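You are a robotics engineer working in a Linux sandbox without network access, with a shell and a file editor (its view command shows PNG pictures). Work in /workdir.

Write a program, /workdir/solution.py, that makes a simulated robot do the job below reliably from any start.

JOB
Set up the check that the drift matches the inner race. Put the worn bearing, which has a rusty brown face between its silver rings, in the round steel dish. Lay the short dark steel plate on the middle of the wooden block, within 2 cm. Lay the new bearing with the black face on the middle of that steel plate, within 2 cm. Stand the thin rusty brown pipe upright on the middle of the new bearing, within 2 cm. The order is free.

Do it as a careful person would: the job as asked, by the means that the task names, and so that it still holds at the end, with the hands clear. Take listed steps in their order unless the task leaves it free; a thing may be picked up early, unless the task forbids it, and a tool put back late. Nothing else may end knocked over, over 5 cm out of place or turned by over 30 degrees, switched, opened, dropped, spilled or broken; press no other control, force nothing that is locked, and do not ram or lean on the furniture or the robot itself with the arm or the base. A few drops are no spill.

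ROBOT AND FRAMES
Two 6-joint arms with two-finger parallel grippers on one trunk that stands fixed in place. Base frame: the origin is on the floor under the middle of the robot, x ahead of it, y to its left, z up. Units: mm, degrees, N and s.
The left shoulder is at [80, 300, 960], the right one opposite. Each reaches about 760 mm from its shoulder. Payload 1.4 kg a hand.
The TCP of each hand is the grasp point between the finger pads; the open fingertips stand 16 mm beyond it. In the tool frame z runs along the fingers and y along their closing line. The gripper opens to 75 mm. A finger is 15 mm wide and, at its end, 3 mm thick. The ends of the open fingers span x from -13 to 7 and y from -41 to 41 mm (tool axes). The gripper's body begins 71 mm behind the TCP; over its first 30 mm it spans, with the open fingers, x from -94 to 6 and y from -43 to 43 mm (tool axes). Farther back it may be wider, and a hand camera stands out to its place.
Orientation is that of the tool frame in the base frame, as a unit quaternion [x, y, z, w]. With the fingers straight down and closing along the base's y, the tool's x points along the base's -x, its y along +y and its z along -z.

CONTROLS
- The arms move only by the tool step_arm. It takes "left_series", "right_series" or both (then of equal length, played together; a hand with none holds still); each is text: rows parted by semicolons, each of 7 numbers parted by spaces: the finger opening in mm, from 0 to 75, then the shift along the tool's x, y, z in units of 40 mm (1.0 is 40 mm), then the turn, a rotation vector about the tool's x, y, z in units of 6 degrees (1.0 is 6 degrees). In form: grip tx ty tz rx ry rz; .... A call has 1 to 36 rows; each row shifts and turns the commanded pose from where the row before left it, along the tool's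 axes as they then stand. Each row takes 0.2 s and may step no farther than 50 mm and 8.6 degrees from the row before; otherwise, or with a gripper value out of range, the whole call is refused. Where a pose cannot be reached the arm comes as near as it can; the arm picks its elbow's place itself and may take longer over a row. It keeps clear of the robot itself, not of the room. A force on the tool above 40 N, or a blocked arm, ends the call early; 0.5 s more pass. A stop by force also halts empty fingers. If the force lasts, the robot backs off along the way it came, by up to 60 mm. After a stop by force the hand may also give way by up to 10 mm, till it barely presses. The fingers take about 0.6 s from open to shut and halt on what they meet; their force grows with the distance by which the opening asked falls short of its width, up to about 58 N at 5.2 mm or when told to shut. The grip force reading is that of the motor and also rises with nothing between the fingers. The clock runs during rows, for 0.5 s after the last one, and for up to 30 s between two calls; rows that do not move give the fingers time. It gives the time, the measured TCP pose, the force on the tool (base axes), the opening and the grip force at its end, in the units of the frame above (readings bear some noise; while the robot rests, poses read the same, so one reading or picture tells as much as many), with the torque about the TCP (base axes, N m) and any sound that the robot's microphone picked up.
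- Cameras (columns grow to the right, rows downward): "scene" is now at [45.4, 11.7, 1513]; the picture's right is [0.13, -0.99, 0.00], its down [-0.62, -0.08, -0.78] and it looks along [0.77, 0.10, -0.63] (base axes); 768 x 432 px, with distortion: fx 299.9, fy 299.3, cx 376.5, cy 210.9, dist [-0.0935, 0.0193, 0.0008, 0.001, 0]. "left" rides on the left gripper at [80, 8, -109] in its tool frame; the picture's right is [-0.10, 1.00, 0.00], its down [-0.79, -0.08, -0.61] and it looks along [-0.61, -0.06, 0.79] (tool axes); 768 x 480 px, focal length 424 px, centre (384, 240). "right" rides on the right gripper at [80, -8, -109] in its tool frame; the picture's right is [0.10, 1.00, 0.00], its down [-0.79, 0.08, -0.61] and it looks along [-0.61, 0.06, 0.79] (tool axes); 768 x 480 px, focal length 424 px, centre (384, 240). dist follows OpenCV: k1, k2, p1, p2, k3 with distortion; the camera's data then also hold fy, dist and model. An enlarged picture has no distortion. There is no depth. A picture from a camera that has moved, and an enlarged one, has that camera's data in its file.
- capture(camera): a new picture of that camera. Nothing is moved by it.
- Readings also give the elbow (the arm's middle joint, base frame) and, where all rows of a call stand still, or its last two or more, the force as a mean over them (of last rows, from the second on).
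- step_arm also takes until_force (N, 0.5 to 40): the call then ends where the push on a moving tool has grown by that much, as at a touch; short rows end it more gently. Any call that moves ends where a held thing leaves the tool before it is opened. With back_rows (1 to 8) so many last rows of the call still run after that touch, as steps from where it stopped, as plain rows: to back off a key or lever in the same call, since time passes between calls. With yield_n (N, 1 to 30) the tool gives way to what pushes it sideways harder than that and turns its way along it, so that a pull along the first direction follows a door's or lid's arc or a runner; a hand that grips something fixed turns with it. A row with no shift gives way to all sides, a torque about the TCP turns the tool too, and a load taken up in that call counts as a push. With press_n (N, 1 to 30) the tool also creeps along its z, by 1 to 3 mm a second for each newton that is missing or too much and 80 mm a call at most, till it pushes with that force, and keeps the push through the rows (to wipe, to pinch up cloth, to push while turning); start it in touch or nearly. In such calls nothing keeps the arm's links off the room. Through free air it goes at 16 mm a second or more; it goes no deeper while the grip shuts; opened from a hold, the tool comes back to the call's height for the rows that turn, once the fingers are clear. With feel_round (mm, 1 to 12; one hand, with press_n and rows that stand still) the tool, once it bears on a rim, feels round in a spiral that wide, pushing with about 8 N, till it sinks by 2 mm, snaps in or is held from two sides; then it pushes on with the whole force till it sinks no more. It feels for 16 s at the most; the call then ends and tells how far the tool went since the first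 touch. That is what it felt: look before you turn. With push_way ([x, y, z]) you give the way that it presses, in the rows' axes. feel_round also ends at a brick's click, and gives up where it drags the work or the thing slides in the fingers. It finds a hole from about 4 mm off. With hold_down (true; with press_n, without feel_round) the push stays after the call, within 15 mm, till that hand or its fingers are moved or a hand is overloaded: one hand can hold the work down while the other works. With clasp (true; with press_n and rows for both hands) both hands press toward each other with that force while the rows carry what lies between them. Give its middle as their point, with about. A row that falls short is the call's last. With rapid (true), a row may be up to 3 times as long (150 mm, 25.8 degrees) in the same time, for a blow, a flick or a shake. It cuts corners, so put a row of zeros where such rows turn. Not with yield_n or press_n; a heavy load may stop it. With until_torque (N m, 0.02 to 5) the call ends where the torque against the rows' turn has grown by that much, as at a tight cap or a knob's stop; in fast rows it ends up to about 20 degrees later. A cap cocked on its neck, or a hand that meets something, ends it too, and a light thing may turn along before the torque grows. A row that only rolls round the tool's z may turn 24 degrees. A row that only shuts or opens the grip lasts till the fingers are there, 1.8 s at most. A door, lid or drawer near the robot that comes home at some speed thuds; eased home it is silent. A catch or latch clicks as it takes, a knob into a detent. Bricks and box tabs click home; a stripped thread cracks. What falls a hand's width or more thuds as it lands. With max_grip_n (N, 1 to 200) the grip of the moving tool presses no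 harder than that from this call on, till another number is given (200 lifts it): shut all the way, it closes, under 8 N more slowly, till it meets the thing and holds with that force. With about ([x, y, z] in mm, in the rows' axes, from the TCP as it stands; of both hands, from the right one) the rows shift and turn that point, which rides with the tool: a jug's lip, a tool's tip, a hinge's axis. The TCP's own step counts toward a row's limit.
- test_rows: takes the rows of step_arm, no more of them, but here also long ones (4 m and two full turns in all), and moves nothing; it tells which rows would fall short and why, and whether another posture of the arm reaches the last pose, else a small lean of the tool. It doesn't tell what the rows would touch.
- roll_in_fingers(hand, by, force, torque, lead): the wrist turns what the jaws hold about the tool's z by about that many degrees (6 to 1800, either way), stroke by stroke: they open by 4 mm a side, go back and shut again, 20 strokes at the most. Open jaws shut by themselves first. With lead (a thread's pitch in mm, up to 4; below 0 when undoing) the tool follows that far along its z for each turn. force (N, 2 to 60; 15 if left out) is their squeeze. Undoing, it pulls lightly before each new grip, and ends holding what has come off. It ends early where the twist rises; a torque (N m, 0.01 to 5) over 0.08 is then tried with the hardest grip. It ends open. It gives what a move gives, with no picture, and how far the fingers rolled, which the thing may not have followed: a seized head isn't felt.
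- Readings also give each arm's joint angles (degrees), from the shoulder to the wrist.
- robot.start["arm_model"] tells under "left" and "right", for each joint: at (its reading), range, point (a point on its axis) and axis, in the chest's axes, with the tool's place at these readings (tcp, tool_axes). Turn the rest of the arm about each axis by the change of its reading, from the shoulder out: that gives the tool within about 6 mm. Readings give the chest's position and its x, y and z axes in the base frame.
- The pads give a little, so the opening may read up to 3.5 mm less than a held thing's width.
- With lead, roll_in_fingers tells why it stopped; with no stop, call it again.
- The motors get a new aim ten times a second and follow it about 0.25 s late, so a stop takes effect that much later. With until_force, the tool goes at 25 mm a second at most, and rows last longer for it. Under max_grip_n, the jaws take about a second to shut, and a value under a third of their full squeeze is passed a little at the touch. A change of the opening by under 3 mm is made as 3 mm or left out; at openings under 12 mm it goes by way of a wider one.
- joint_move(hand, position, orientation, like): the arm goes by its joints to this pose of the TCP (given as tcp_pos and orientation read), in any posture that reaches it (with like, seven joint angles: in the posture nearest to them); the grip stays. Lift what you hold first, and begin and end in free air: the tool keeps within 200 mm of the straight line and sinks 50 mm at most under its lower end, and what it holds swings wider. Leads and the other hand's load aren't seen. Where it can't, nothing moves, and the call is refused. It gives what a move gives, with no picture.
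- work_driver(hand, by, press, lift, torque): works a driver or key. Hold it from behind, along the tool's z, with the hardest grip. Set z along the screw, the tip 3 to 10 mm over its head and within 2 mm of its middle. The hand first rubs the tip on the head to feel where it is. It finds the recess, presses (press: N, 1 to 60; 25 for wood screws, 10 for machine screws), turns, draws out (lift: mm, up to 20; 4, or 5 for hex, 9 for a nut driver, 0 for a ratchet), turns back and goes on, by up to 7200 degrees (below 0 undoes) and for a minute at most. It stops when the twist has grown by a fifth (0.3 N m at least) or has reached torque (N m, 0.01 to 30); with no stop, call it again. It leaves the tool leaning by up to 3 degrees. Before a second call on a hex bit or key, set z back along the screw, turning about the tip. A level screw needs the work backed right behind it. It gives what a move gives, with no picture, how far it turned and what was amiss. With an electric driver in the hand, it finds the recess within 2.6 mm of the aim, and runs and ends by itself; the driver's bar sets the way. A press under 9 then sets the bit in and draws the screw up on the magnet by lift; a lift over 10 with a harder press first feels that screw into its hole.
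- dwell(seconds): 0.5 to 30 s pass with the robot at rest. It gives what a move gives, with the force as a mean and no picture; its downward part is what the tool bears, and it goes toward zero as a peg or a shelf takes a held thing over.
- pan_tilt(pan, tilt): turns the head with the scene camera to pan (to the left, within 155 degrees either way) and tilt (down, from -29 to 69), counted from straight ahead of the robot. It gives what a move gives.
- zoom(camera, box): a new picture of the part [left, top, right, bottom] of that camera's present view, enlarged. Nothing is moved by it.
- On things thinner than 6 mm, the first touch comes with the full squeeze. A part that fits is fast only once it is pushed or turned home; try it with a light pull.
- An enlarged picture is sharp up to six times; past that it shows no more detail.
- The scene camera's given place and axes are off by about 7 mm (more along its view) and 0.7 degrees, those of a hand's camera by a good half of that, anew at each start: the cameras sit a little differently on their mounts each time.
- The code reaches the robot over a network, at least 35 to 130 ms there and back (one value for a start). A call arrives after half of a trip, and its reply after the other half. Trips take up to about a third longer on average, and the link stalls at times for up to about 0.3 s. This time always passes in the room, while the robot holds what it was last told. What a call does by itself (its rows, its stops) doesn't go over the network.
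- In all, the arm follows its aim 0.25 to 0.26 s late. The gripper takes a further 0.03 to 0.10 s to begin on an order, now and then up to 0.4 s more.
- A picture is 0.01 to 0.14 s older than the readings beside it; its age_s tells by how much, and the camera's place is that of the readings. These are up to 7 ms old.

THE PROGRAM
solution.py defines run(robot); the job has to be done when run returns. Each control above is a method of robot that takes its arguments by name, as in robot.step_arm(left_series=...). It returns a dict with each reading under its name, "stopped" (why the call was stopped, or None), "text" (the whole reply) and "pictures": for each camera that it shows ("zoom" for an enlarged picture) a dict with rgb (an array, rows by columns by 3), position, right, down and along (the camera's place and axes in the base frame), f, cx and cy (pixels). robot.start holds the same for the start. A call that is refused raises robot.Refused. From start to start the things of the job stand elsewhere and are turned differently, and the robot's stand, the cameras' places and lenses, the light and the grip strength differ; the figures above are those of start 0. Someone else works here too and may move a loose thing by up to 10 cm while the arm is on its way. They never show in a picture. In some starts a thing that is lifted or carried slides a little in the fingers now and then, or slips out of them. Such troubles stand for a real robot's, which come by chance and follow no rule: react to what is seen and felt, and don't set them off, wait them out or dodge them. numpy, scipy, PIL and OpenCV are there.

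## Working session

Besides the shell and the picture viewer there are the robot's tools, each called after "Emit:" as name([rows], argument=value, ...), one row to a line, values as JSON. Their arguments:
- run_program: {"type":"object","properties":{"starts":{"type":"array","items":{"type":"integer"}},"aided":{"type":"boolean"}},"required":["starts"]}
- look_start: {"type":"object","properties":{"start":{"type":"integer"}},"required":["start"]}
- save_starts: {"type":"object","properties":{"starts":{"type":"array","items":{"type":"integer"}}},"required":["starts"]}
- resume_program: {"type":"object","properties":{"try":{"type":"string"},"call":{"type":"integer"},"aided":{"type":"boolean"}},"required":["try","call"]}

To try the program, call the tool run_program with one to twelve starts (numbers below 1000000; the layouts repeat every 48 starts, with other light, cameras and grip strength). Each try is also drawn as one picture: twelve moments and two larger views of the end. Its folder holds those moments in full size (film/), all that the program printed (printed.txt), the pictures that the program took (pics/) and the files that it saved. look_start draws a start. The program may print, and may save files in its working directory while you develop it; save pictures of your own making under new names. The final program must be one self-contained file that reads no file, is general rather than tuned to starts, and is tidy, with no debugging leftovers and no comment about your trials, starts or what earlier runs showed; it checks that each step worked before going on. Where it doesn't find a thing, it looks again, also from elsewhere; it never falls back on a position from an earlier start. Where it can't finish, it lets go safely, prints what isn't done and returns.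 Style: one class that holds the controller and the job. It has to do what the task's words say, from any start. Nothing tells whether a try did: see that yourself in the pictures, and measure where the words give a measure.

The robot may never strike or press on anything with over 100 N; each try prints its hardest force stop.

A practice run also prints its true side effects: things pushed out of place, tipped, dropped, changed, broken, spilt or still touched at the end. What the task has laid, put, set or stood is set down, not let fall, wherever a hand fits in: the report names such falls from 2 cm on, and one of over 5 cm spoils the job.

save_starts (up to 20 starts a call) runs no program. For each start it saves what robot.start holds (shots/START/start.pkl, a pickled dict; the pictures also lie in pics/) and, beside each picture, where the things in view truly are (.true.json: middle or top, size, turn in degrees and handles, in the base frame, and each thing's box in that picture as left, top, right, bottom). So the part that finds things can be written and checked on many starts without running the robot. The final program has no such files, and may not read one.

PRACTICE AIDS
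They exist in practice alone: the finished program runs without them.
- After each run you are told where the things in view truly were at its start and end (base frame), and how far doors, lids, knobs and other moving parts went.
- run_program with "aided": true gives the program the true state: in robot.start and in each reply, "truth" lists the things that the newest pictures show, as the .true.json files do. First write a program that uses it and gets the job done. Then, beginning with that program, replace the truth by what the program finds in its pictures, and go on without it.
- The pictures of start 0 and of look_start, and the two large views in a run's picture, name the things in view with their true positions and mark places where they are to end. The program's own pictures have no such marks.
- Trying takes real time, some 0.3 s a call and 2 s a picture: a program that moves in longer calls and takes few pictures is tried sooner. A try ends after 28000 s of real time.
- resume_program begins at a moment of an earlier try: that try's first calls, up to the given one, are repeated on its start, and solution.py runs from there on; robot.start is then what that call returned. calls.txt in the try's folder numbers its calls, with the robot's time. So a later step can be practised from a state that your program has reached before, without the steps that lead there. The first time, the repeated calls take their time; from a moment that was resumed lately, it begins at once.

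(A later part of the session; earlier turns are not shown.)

View /workdir/v/a.png

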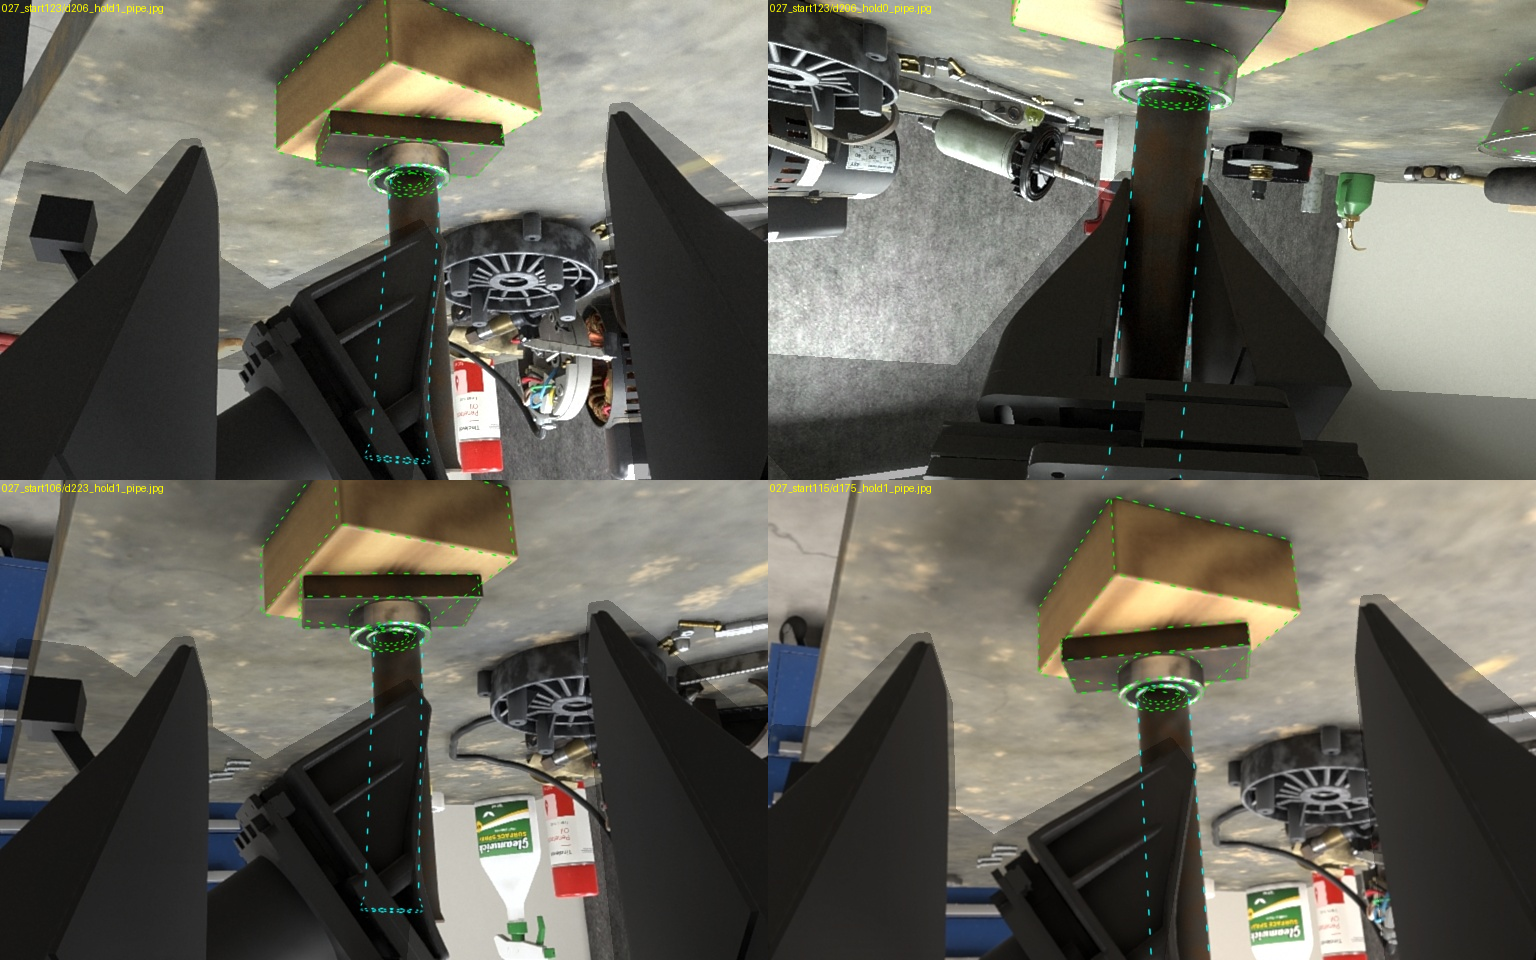

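```bash
cd /workdir && ls && wc -l src/*.py && cat mk.sh && cat src/a_head.py
```

```text
an1.py
an2.py
an3.py
an4.py
data.py
dev.py
ed.py
f1.txt
f2.txt
feas.py
fing.py
fing2.py
fing3.py
kin.py
lab.py
lg.sh
loc.pkl
loc.py
loc2.py
mk.sh
mont.py
pics
runs
shots
solution.py
src
src_v1
src_v2
src_v3
st.sh
start0
sv.py
sz.py
t1.py
t2.py
t3.py
t4.py
tab.py
v
xr.sh
  315 src/a_head.py
  137 src/b_vision.py
  120 src/c_hand.py
   54 src/collect.py
  194 src/d_scene.py
  243 src/e_plan.py
  285 src/f_job.py
   15 src/x_base.py
   38 src/x_touch.py
   66 src/z_dev.py
 1467 total
cd /workdir && cat src/[a-f]_*.py src/z_dev.py > solution.py && python3 -m pyflakes solution.py 2>/dev/null; python3 -c "import solution"
"""Drift check: worn bearing into the dish; plate, new bearing and pipe stacked on the block.

Poses are 4x4 matrices in the base frame (mm, degrees). The scene camera maps the bench by
fitting each thing's outline to its pictures; a hand camera then tells where its hand truly is
in that map before anything is touched. After each move the bench is mapped anew.
"""
from collections import Counter
from functools import cache
from itertools import product
from types import SimpleNamespace

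import cv2
import numpy as np
from scipy.spatial.transform import Rotation

HANDS = ("left", "right")
BENCH, BENCH_THICK = 860.0, 40.0  # the bench top's height and thickness
NEAR_SIDE, FAR_SIDE, TILE = 330, 1020, 280  # the scene camera's tiles: x range and half width
HEAD_TILT = 48
SIDE_BOX = [176, 110, 592, 370]  # the part of a hand's picture that shows between its fingers

NAMES = ("block", "dish", "plate", "new", "worn", "pipe")  # what can bear a thing comes before it
BOXES, BEARINGS = ("block", "plate"), ("new", "worn")
ROUND = ("dish", "pipe", *BEARINGS)
GOAL = {"plate": "block", "new": "plate", "worn": "dish", "pipe": "new"}
# Half sizes along each thing's own axes. The pipe's z points to its flared, struck head.
HALF = {"block": (50, 45, 19), "plate": (42.5, 19, 6), "new": (20, 20, 6), "worn": (20, 20, 6),
        "dish": (74, 74, 21), "pipe": (12, 12, 67.5)}
# The least and the most of each face's redness and brightness beside the bench (logarithms).
COLOURS = {"block": ((-1, 1), (0.2, 2)), "plate": ((0.03, 0.2), (-0.8, 0.2)),
           "pipe": ((0.06, 0.4), (-1.6, 0)), "new": ((-1, -0.04), (-2, 2)),
           "worn": ((0.08, 1), (-2, 2))}
# The least share of its outline at which a thing counts as seen: on the bench, and from near by.
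FOUND, CLEAR = {**dict.fromkeys(NAMES, 0.33), "pipe": 0.41}, 0.35

DISH_FLOOR = 14  # how high above the bench the dish bears a thing
# How far a thing may have slid (mm) and turned (degrees) in the fingers, in the tool's axes.
SLIDE = {"plate": (4, 1, 4, 1, 4, 1), "pipe": (6, 1, 4, 1, 4, 1), "new": (3, 1, 3, 0, 0, 0),
         "worn": (3, 1, 3, 0, 0, 0)}
# How far off the middle (mm) and how tilted (degrees) a thing may be set down, for more reach.
LEEWAY = {"plate": (8, 6), "new": (8, 10), "worn": (25, 10), "pipe": (1.5, 1)}
REGRASP = 10  # the cost of laying a thing down to take it anew
MOST_MOVES = 9  # how often one thing is moved before it is given up

PARK = np.array([-35.0, -5, 105, 45, 90, 0])  # joints; swung out of the scene camera's view
WAIT = np.array([-11.0, 38, 58, 45, 90, 0])  # the same with a load: low, and over the bench
SHOULDER = np.array([0.0, 1, 0, 0, 0, 0])  # a turn of the shoulder alone lowers the hand
PIPE_SAG = np.array([0.0, 0, 0, 1.5, 0, 0])  # how far the pipe's weight bends the wrist
STRAIGHT_ELBOW = 20.0  # near this reading the arm is stretched
PINCH = np.array([0.0, 0, 11])  # where the fingertips hold a thing (tool axes)
TIPS = np.array([(7, -2, 17.5), (7, 2, 17.5), (-9, -2, 17), (-9, 2, 17)])  # the shut tips' corners
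PLAY = 6  # how far each open finger stands from the thing that it is to take
# A finger's outer and inner outline, as its hand's camera sees them (tool axes, from its pad).
FINGER_EDGES = (((6, 0, 16), (6, 1.5, 16), (6, 3.2, 8), (6, 5.6, -8), (6, 8, -16), (6, 12.2, -26),
                 (6, 18.1, -40), (6, 22.9, -52)),
                ((0, 0, 17), (-8, 0, 15.2), (-16, 0, 8), (-30, 0, -19)))


class DriftCheck:
    """The controller of both arms, and the job."""

    def __init__(self, robot):
        self.robot = robot
        self.now = robot.start
        self.arms = [self.read_arm(hand) for hand in HANDS]
        self.things = {}
        self.edge = None
        self.bench_colour = None
        self.scene = None
        self.random = np.random.default_rng(0)
        self.moves, self.mishaps, self.busy_with = Counter(), Counter(), None

    def note(self, *what):
        pass

    # ---------------------------------------------------------------- geometry

    @staticmethod
    def pose(axes=np.eye(3), place=(0, 0, 0)):
        """Poses from axes (..., 3, 3) and places (..., 3)."""
        axes, place = np.asarray(axes, float), np.asarray(place, float)
        out = np.zeros(np.broadcast_shapes(axes.shape[:-2], place.shape[:-1]) + (4, 4))
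        out[..., :3, :3], out[..., :3, 3], out[..., 3, 3] = axes, place, 1
        return out

    @staticmethod
    def turn(order, *angles):
        """Rotation matrices for turns about the moving axes named in order."""
        angles = np.stack(np.broadcast_arrays(*angles), -1)
        turns = Rotation.from_euler(order, angles.reshape(-1, len(order)), degrees=True)
        return turns.as_matrix().reshape(*angles.shape[:-1], 3, 3)

    @classmethod
    def tool_axes(cls, heading, lean, roll=0):
        """Fingers down, leant toward heading with the camera behind, then rolled."""
        return cls.turn("ZYZ", heading, 180 - np.asarray(lean), roll)

    @classmethod
    def nudged(cls, pose, steps, pivot):
        """A pose after small steps (..., 6): a shift, and a rotation vector about pivot."""
        spin = Rotation.from_rotvec(steps[..., 3:], degrees=True).as_matrix()
        return cls.pose(spin, pivot - spin @ pivot + steps[..., :3]) @ pose

    @staticmethod
    def apply(pose, points):
        """Points (n, 3) carried by poses (..., 4, 4)."""
        return points @ np.swapaxes(pose[..., :3, :3], -1, -2) + pose[..., None, :3, 3]

    @staticmethod
    def grid(*values):
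        """Every combination of the values, as one flat array for each."""
        return [a.ravel() for a in np.meshgrid(*[np.asarray(v, float) for v in values])]

    @staticmethod
    def heading(vector):
        return np.degrees(np.arctan2(vector[..., 1], vector[..., 0]))

    def place(self, name):
        return self.things[name][:3, 3]

    def distance(self, name, points):
        """How far points lie outside a mapped thing (below 0 inside); of the dish, its wall."""
        local = (points - self.place(name)) @ self.things[name][:3, :3]
        radius = np.hypot(local[..., 0], local[..., 1])
        if name in BOXES:
            over = np.abs(local) - HALF[name]
        elif name == "dish":
            from_wall = np.abs(radius - 67 - local[..., 2] / 3) - 3
            over = np.stack([from_wall, np.abs(local[..., 2]) - HALF[name][2]], -1)
        else:
            over = np.stack([radius, np.abs(local[..., 2])], -1) - HALF[name][1:]
        return np.linalg.norm(np.maximum(over, 0), axis=-1) + np.minimum(over.max(-1), 0)

    @staticmethod
    def hull(name):
        """Points on the outside of a thing, in its own axes."""
        a, b, c = HALF[name]
        if name in BOXES:
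            return np.array(list(product(np.linspace(-a, a, 5), (-b, 0, b), (-c, c))))
        return np.array([(a * np.cos(t), b * np.sin(t), z) for t in np.arange(8) * np.pi / 4
                         for z in np.linspace(-c, c, 2 + int(c // 12))])

    @staticmethod
    def hand_points(opening):
        """Points on the outside of the fingers, and of the rest of the hand (tool axes)."""
        fingers = [(x, side * (opening / 2 + y), z)
                   for z, thick, width in ((16, 3, 15), (6, 4, 23), (-6, 6, 30), (-17, 9, 40),
                                           (-28, 13.5, 50), (-40, 19, 62), (-55, 25, 80),
                                           (-72, 32, 100))
                   for x in np.linspace(6, 6 - width, 2 + width // 20)
                   for y in (0, thick) for side in (-1, 1)]
        body = product((6, -27, -60, -94), (-50, -17, 17, 50), (-71, -100))
        wrist = product((-10, -44, -78), (-30, 30), (-130, -165, -200))
        rod = product((0, 20, 40, 60), (-10, 10), (-113, -125))
        camera = [(x, y, z) for x, z in ((104, -120), (89, -101), (70, -116), (85, -135))
                  for y in (-20, 0, 20)]
        return np.array(fingers), np.array([*body, *wrist, *rod, *camera], float)

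    # ---------------------------------------------------------------- kinematics

    def read_arm(self, hand):
        model = self.now["arm_model"][hand]
        real = np.linalg.norm(model["axis"], axis=1) > 0.5
        chest = self.pose(np.transpose(self.now["chest axes"]), self.now["chest position"])
        axes = np.array(model["axis"])[real] @ chest[:3, :3].T
        tool = Rotation.from_matrix(np.transpose(model["tool_axes"])).as_matrix()
        read = self.pose(Rotation.from_quat(self.now[hand + "_orientation"]).as_matrix(),
                         self.now[hand + "_tcp_pos"])
        return SimpleNamespace(
            hand=hand, real=real, at=np.array(model["at"])[real],
            range=np.array(model["range"])[real], axes=axes / np.linalg.norm(axes, axis=1)[:, None],
            points=self.apply(chest, np.array(model["point"])[real]),
            tool=chest @ self.pose(tool, model["tcp"]),
            mount=np.linalg.inv(read) @ self.view_of(self.now["pictures"][hand]).pose,
            mount_errors=[], errors=[], twist=np.eye(3), shift=np.zeros(3),
            opening=75.0, held=None, hold=None, onto=None, tries=0)

    def joints(self, arm):
        return np.array(self.now[arm.hand + "_joint angles"])[arm.real]

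    def forward(self, arm, joints, with_axes=False):
        """The tool's pose, as the motors would read it, at joints (..., 6)."""
        chain, points, axes = self.pose(), [], []
        for i, (axis, point) in enumerate(zip(arm.axes, arm.points)):
            angle = np.radians(joints[..., i] - arm.at[i])[..., None, None]
            cross = np.cross(np.eye(3), axis)
            spin = np.eye(3) + np.sin(angle) * cross + (1 - np.cos(angle)) * (cross @ cross)
            chain = chain @ self.pose(spin, point - spin @ point)
            points.append(chain[..., :3, :3] @ point + chain[..., :3, 3])
            axes.append(chain[..., :3, :3] @ axis)
        tool = chain @ arm.tool
        return (tool, np.stack(points, -2), np.stack(axes, -2)) if with_axes else tool

    def true_pose(self, arm, joints=None):
        """The tool's pose in the map, with the error that a camera last measured."""
        tool = self.forward(arm, self.joints(arm) if joints is None else joints)
        return self.pose(tool[..., :3, :3] @ arm.twist, tool[..., :3, 3] + arm.shift)

    def seen_at(self, arm, tool):
        """Take note that the tool truly stands at this pose of the map."""
        read = self.forward(arm, self.joints(arm))
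        arm.twist, arm.shift = read[:3, :3].T @ tool[:3, :3], tool[:3, 3] - read[:3, 3]
        arm.errors.insert(0, (self.joints(arm), arm.twist, arm.shift))

    def step_toward(self, arm, joints, poses, damping):
        """Steps of joints (n, 6) toward poses of the map, and the miss (mm; 3.5 to a degree)."""
        tool, points, lines = self.forward(arm, joints, with_axes=True)
        swing = Rotation.from_matrix(poses[:, :3, :3] @ (tool[:, :3, :3] @ arm.twist).swapaxes(1, 2))
        miss = np.hstack([poses[:, :3, 3] - arm.shift - tool[:, :3, 3], 200 * swing.as_rotvec()])
        slope = np.concatenate([np.cross(lines, tool[:, None, :3, 3] - points), 200 * lines], 2)
        normal = slope @ slope.swapaxes(1, 2) + damping ** 2 * np.eye(6)
        return np.degrees(np.linalg.solve(normal, slope @ miss[..., None])[..., 0]), miss

    def inverse(self, arm, poses):
        """Joints for poses (n, 4, 4) of the map, and the degrees to spare (below 0: no reach)."""
        wrists = self.apply(poses, np.array([[-44, 0, -170]]))[:, 0] - arm.shift - arm.points[0]
        joints = np.tile([0.0, 35, 75, 30, 90, 0], (len(poses), 1))
        joints[:, 0] = self.heading(wrists) * arm.axes[0, 2]
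        spare = np.full(len(poses), -1.0)
        open_ = np.flatnonzero(np.linalg.norm(wrists, axis=1) < 640)
        for _ in range(20):
            if not len(open_):
                break
            step, miss = self.step_toward(arm, joints[open_], poses[open_], 10)
            joints[open_] += step / np.maximum(1, np.abs(step).max(1, keepdims=True) / 25)
            there = np.linalg.norm(miss, axis=1) < 0.5
            spare[open_[there]], open_ = np.inf, open_[~there]
        limits = np.minimum(joints - arm.range[:, 0], arm.range[:, 1] - joints).min(1)
        return joints, np.min([spare, limits, joints[:, 2] - STRAIGHT_ELBOW], 0)

    # ---------------------------------------------------------------- moving

    def play(self, arm, rows, **options):
        """Run rows of shifts and turns; raise where the call is stopped."""
        for first in range(0, len(rows), 36):
            text = ";".join(" ".join(f"{v:.4f}" for v in (arm.opening, *row))
                            for row in rows[first:first + 36])
            self.now = self.robot.step_arm(**{arm.hand + "_series": text}, **options)
            if self.now["stopped"]:
                raise RuntimeError(f"the {arm.hand} arm was stopped: {self.now['stopped']}")

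    def follow(self, arm, path, pace, **options):
        """Go along a path of joints, easing in and out, at about pace (mm a row)."""
        tools = self.forward(arm, path)
        steps = np.linalg.inv(tools[:-1]) @ tools[1:]
        effort = np.maximum(np.linalg.norm(steps[:, :3, 3], axis=1) / pace,
                            np.degrees(Rotation.from_matrix(steps[:, :3, :3]).magnitude()) / 5)
        effort = np.r_[0, np.cumsum(effort + 1e-9)]
        time = np.linspace(0, 1, 2 + int(1.3 * effort[-1]))
        share = 0.6 * time + 0.2 * (1 - np.cos(np.pi * time))
        path = np.transpose([np.interp(share * effort[-1], effort, joint) for joint in path.T])
        tools = self.forward(arm, path)
        steps = np.linalg.inv(tools[:-1]) @ tools[1:]
        turns = Rotation.from_matrix(steps[:, :3, :3]).as_rotvec(degrees=True)
        self.play(arm, np.hstack([steps[:, :3, 3] / 40, turns / 6]), **options)

    def move(self, arm, goal, pace=10, **options):
        self.follow(arm, np.linspace(self.joints(arm), goal, 12), pace, **options)

    def raised(self, arm, joints, height):
        """Joints with the hand that much higher, by the shoulder alone."""
        reach = np.linalg.norm((self.forward(arm, joints)[:3, 3] - arm.points[1])[:2])
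        return joints - np.degrees(height / reach) * SHOULDER

    def lift(self, arm, height, pace=8):
        """Ask the shoulder for that much more height; return how much the hand has gained."""
        before = self.true_pose(arm)[2, 3]
        self.move(arm, self.raised(arm, self.joints(arm), height), pace)
        return self.true_pose(arm)[2, 3] - before

    def rise(self, arm, height):
        """Gain about that much height, against the load and the shoulder's friction."""
        for _ in range(3):
            if height > 5:
                height -= self.lift(arm, height + 12)

    def settle(self, arm, pose, within, tries=5):
        """Correct the soft arm until the tool stands at a pose of the map, within (x, y, z)."""
        for _ in range(tries):
            step, miss = self.step_toward(arm, self.joints(arm)[None], pose[None], 60)
            if (np.abs(miss[0]) < (*within, 3.5, 3.5, 3.5)).all():
                break
            self.move(arm, self.joints(arm) + step[0], 6)

    def travel(self, arm, goal, pace=25):
        """Go to joints through free air, arching as high as the things on the way need.

        After a long way, the arm's error is taken to be the one seen in the nearest posture."""
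        time = np.linspace(0, 1, 41)[:, None]
        start = self.joints(arm)
        share = np.clip((time - 0.1) / 0.8, 0, 1)
        arch = np.minimum(1, np.minimum(time, 1 - time) / 0.1)
        line = start + (goal - start) * share
        arched = [line - lift * arch * SHOULDER for lift in (0, 1.5, 3, 5, 8, 12, 17, 24)]
        from_ends = np.linalg.norm(self.forward(arm, line)[:, None, :3, 3]
                                   - self.forward(arm, line[[0, -1]])[:, :3, 3], axis=2).min(1)
        for path in arched:
            room = self.room(arm, self.true_pose(arm, path), arm.opening, bench=True)
            wanted = np.minimum(25, min(room[0], room[-1]) - 1 + 0.3 * from_ends)
            if (room >= wanted).all():
                break
        self.follow(arm, path, pace)
        if arm.errors and np.abs(goal - start).max() > 35:
            _, arm.twist, arm.shift = min(arm.errors, key=lambda seen: np.abs(seen[0] - goal).sum())

    def grip(self, arm, opening, force=200):
        """Set the fingers and return the gap that they come to."""
        arm.opening = float(opening)
        self.play(arm, np.zeros((2 if force == 200 else 5, 6)), max_grip_n=force)
        return self.gap(arm)

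    def park(self, arm):
        goal = WAIT if arm.held else PARK
        if np.abs(self.joints(arm) - goal).max() > 8:
            self.travel(arm, goal)
```

```bash
cd /workdir && cat src/b_vision.py src/c_hand.py
```

```text
    # ---------------------------------------------------------------- pictures

    @staticmethod
    def edge_map(tone):
        """Per pixel, how clear an edge is there, times the cosine and sine of twice its angle."""
        across, down = (cv2.Sobel(tone, -1, *order, scale=1 / 8).reshape(*tone.shape[:2], -1)
                        for order in ((1, 0), (0, 1)))
        edges = np.dstack([(across ** 2 - down ** 2).mean(2), (2 * across * down).mean(2)])
        strength = np.sqrt((across ** 2 + down ** 2).mean(2))[..., None]
        return edges / ((strength + 1e-6) * (strength + 0.035))

    def view_of(self, picture):
        """A picture with its camera and its edges; the edges of rust aren't fooled by shadows."""
        axes = np.stack([picture["right"], picture["down"], picture["along"]], 1)
        rgb = np.asarray(picture["rgb"], np.float32)
        edges = self.edge_map(np.log(cv2.GaussianBlur(rgb, (0, 0), 0.7) + 25))
        redness = np.log(cv2.GaussianBlur(rgb, (0, 0), 1) + 8) @ np.float32([2, -1, -1])
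        return SimpleNamespace(
            pose=self.pose(Rotation.from_matrix(axes).as_matrix(), picture["position"]), rgb=rgb,
            f=picture["f"], centre=np.array([picture["cx"], picture["cy"]]), edges=edges,
            rust=0.5 * edges + 0.7 * self.edge_map(redness), blurred={},
            seen=np.ones(rgb.shape[:2], np.float32))

    @staticmethod
    def pixels(view, points):
        """Where points, in the camera's axes, lie in its picture."""
        return view.f * points[..., :2] / np.maximum(points[..., 2:], 1) + view.centre

    @staticmethod
    def sample(image, pixels):
        """The image's values at pixels (m, n, 2); zero outside it."""
        return cv2.remap(image, pixels.astype(np.float32), None, cv2.INTER_LINEAR)

    @staticmethod
    @cache
    def outline(name):
        """Points on a thing's edges: place, direction, and the normals of the two faces there."""
        rows = []
        x, y, z = np.eye(3)

        def line(start, end, first, second):
            start, way = np.array(start, float), np.subtract(end, start)
            count = 2 + int(np.linalg.norm(way) / 9)
            rows.extend((start + way * (i + 0.5) / count, way / count, first, second)
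                        for i in range(count))

        def circle(radius, height, face, wall):
            count = 16 + int(radius / 3)
            for t in np.arange(count) * 2 * np.pi / count:
                out = x * np.cos(t) + y * np.sin(t)
                rows.append((radius * out + height * z, np.cross(z, out) * 2 * np.pi * radius / count,
                             face * z, wall * out))

        if name == "finger":
            for edge in FINGER_EDGES:
                for start, end in zip(edge, edge[1:]):
                    line(start, end, x, -z)
        elif name == "bench":
            for depth in (0, BENCH_THICK):
                line((0, -240, -depth), (0, 240, -depth), -x, z)
        elif name in BOXES:
            for turn, one, two in product(range(3), (-1, 1), (-1, 1)):
                way, first, second = np.roll(np.eye(3), turn, 0) * [[1], [one], [two]]
                line((first + second - way) * HALF[name], (first + second + way) * HALF[name],
                     first, second)
        elif name == "dish":
            circle(74, 21, 1, 0)
            circle(68, -19, 0, -1)
            circle(66, -21, 0, 1)
        elif name == "pipe":
            for side, radius in ((-1, 12), (1, 14)):
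                line((0, 12 * side, -67.5), (0, 12 * side, 60), x, x)
                line((0, 12.3 * side, 61), (0, 14 * side, 66.5), x, x)
                circle(radius, 67.5 * side, side, 1)
                circle(8.5, 67.5 * side, side, 0)
        else:
            for radius in (8.6, 11.7, 17.2, 19.8):
                circle(radius, 6, 1, 0)
            circle(20, -6, 0, 1)
        return np.array(rows).transpose(1, 0, 2)

    def mask(self, view, points, border=5):
        """Leave out the part of a picture that a body covers, given by points in the camera's axes."""
        corners = cv2.convexHull(self.pixels(view, points).clip(-5000, 5000).astype(np.int32))
        cv2.fillConvexPoly(view.seen, corners, 0)
        cv2.polylines(view.seen, [corners], True, 0, border)
        view.blurred.clear()

    @staticmethod
    def copy_of(view):
        return SimpleNamespace(**{**vars(view), "seen": view.seen.copy(), "blurred": {}})

    def edges_in(self, view, name, poses):
        """For poses of a thing in the camera's axes: its edges' ends in pixels, and which show."""
        eye = -np.einsum("mi,mij->mj", poses[:, :3, 3], poses[:, :3, :3])
        if name in ROUND:
            spin = self.turn("Z", self.heading(eye))
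            poses, eye = poses @ self.pose(spin), np.einsum("mi,mij->mj", eye, spin)
        places, ways, *normals = self.outline(name)
        facing = np.maximum(*[eye @ normal.T - (places * normal).sum(1) for normal in normals]) > 0
        poses = poses.astype(np.float32)
        starts, ends = (self.pixels(view, self.apply(poses, (places + side * ways).astype("f")))
                        for side in (-0.5, 0.5))
        return starts, ends, facing

    def match(self, view, name, poses, blur=0):
        """For poses of a thing in the camera's axes: pixels of outline on edges, and in view."""
        kind = (name == "pipe", blur)
        if kind not in view.blurred:
            edges = (view.rust if name == "pipe" else view.edges) * view.seen[..., None]
            edges = cv2.GaussianBlur(edges, (0, 0), blur) * (1 + 0.6 * blur) if blur else edges
            view.blurred[kind] = np.dstack([edges, view.seen]).astype(np.float32)
        starts, ends, facing = self.edges_in(view, name, poses)
        found = self.sample(view.blurred[kind], (starts + ends) / 2)
        right, down = np.moveaxis(ends - starts, -1, 0)
        length = np.hypot(right, down) + 1e-6
        along = (found[..., 0] * (down ** 2 - right ** 2) - 2 * found[..., 1] * right * down) / length
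        return (along * facing).sum(1), (length * found[..., 2] * facing).sum(1)

    def clearness(self, view, name, poses, blur=0):
        """The share, about 0 to 0.8, of a thing's outline that shows at poses in the map."""
        on_edges, in_view = self.match(view, name, np.linalg.inv(view.pose) @ poses, blur)
        return on_edges / (in_view + 60)

    def search(self, score, spread, blurs, count=200):
        """The step, of about the given spread, that scores best as the picture is sharpened."""
        spread = np.asarray(spread, float)
        middle, scatter = np.zeros(len(spread)), np.eye(len(spread))
        for blur in np.repeat(blurs, 3):
            tries = self.random.multivariate_normal(middle, scatter, count).clip(-3.5, 3.5)
            tries[0] = middle
            merit = score(tries * spread, blur) - 0.004 * (tries ** 2 * (spread > 0)).sum(1)
            best = tries[np.argsort(-merit)[:count // 10]]
            scatter = 0.2 * scatter + 0.8 * (best - middle).T @ (best - middle) / len(best)
            middle = best[:len(best) // 2].mean(0)
        return middle * spread

    # ---------------------------------------------------------------- the hand cameras

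    def hand_view(self, arm, box=None):
        """A picture from the hand, placed by its own fingers, which are then masked out."""
        if box:
            view = self.view_of(self.robot.zoom(camera=arm.hand, box=box)["pictures"]["zoom"])
        else:
            view = self.view_of(self.robot.capture(camera=arm.hand)["pictures"][arm.hand])
        gap = self.gap(arm)
        if not arm.held and not box and len(arm.mount_errors) < 5:
            fingers = [self.pose(np.diag([1, side, 1]), (0, side * gap / 2, 0)) for side in (-1, 1)]

            def score(steps, blur):
                tool = np.linalg.inv(self.pose(place=steps) @ arm.mount)
                on_edges, in_view = np.sum([self.match(view, "finger", tool @ finger, blur)
                                            for finger in fingers], 0)
                return on_edges / in_view

            arm.mount_errors.append(self.search(score, (4, 4, 4), (8, 4, 2, 1, 0)))
        view.mount = self.pose(place=np.median(arm.mount_errors, 0)) @ arm.mount
        view.pose = self.true_pose(arm) @ view.mount
        self.mask_hand(view, arm, np.array(list(product((8, -94), (-75, 75), (-64, -72)))))
        return view

    def mask_hand(self, view, arm, body):
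        fingers = self.hand_points(self.gap(arm))[0]
        for part in (fingers[fingers[:, 1] > 0], fingers[fingers[:, 1] < 0], body):
            self.mask(view, self.apply(np.linalg.inv(view.pose) @ self.true_pose(arm), part))

    def look_at(self, arm, point, back, height):
        """A picture from a hand held that far before a point and that high, placed in the map."""
        toward = point - arm.points[0]
        reach = np.linalg.norm(toward[:2])
        place = arm.points[0] + toward * min(reach - back, 500) / reach
        place[2] = BENCH + height
        joints, _ = self.inverse(arm, self.pose(self.tool_axes([self.heading(toward)], 28), place))
        self.travel(arm, joints[0])
        view = self.hand_view(arm)
        if self.things:
            nearest = min(self.things, key=lambda name: np.linalg.norm(self.place(name) - point))
            self.locate(arm, view, nearest, 1.3)
        view.middle, view.sharper = point[1], False
        view.bench = self.bench_in(view)
        return view

    def locate(self, arm, picture, target, doubt):
        """Correct the hand's place in the map from its picture; return whether the target showed.

        All things near by are fitted together; the map may be stretched a little about the target."""
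        pivot, view = self.place(target), self.copy_of(picture)
        names = [name for name in self.things if np.linalg.norm(self.place(name) - pivot) < 230]
        for holder in self.arms:
            if holder.held:
                load = np.linalg.inv(view.pose) @ self.true_pose(holder) @ holder.hold
                self.mask(view, self.apply(load, self.hull(holder.held) * 1.05))

        def score(steps, blur):
            into_camera, total = np.linalg.inv(self.nudged(view.pose, steps[:, :6], pivot)), 0
            for name in names:
                stretch = self.pose(place=steps[:, 6:] * (self.place(name) - pivot))
                on_edges, in_view = self.match(view, name, into_camera @ stretch @ self.things[name],
                                               blur)
                total = total + (1 if name == target else 0.4) * on_edges / (in_view + 150)
            return total

        spread = (*(doubt * np.array([12, 12, 8, 2.5, 2.5, 2.5])), 0.015, 0.012, 0)
        blurs = (8, 5, 3, 2, 1, 0, 0) if doubt > 0.5 else (4, 2, 1, 0, 0)
        steps = np.array([self.search(score, spread, blurs, 250) for _ in range(3)])
        view.pose = self.nudged(view.pose, steps[np.argmax(score(steps, 0)), :6], pivot)
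        seen = self.refine(view, target, self.things[target], 2)
        clear = self.clearness(view, target, seen[None])[0]
        if clear < CLEAR - (0 if doubt > 0.5 else 0.07):
            self.note("located", arm, view, target, clear)
            return False
        picture.pose, self.things[target] = view.pose, seen
        self.seen_at(arm, view.pose @ np.linalg.inv(view.mount))
        self.note("located", arm, view, target, clear)
        return True

    def see_hold(self, arm, views):
        """Measure how the hand holds its thing."""
        tool, middle, slide = self.true_pose(arm), arm.hold[:3, 3], SLIDE[arm.held]

        def score(steps, blur):
            poses = tool @ self.nudged(arm.hold, steps, middle)
            return np.mean([self.clearness(view, arm.held, poses, blur) for view in views], 0)

        steps = np.array([self.search(score, slide, (6, 3, 1.5, 0, 0))
                          for _ in range(3 * len(views))])
        clear = score(steps, 0)
        step = steps[np.argmax(clear)]
        self.note("hold", arm, views, step, clear.max())
        if len(views) == 1:  # a small step may be the picture's noise, and counts in part
            step *= np.clip(np.linalg.norm(step / np.maximum(slide, 2)) / 2, 0.5, 1)
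        if clear.max() > 0.27:
            arm.hold = self.nudged(arm.hold, step, middle)

    def watch(self, helper, arm):
        """Bring the free hand to where it sees the stack from the side; return whether it does."""
        aside, back, height = self.grid(range(40, 91, 10), range(220, 421, 40), (150, 180))
        heading = self.heading(self.true_pose(arm)[:3, 2]) - np.sign(helper.points[0, 1]) * aside
        places = self.place("new") - self.turn("Z", heading)[:, :, 0] * back[:, None]
        places[:, 2] = BENCH + height
        joints, cost = self.rate(helper, self.pose(self.tool_axes(heading, 33), places), 75, ())
        if not np.isfinite(cost).any():
            return False
        helper.opening = 75.0
        self.travel(helper, joints[np.argmin(cost + back / 15 - aside / 3)])
        return self.locate(helper, self.hand_view(helper), "block", 1.3)

    def side_views(self, helper, arm):
        """The watching hand's picture, placed by the new bearing; or none, if that doesn't show."""
        view, bearing = self.hand_view(helper, SIDE_BOX), self.things["new"]
        self.mask_hand(view, arm, self.hand_points(0)[1])
        if not self.locate(helper, view, "new", 0.3):
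            return []
        view.pose[:3, 3] += (bearing - self.things["new"])[:3, 3]
        self.things["new"] = bearing
        return [view]
```

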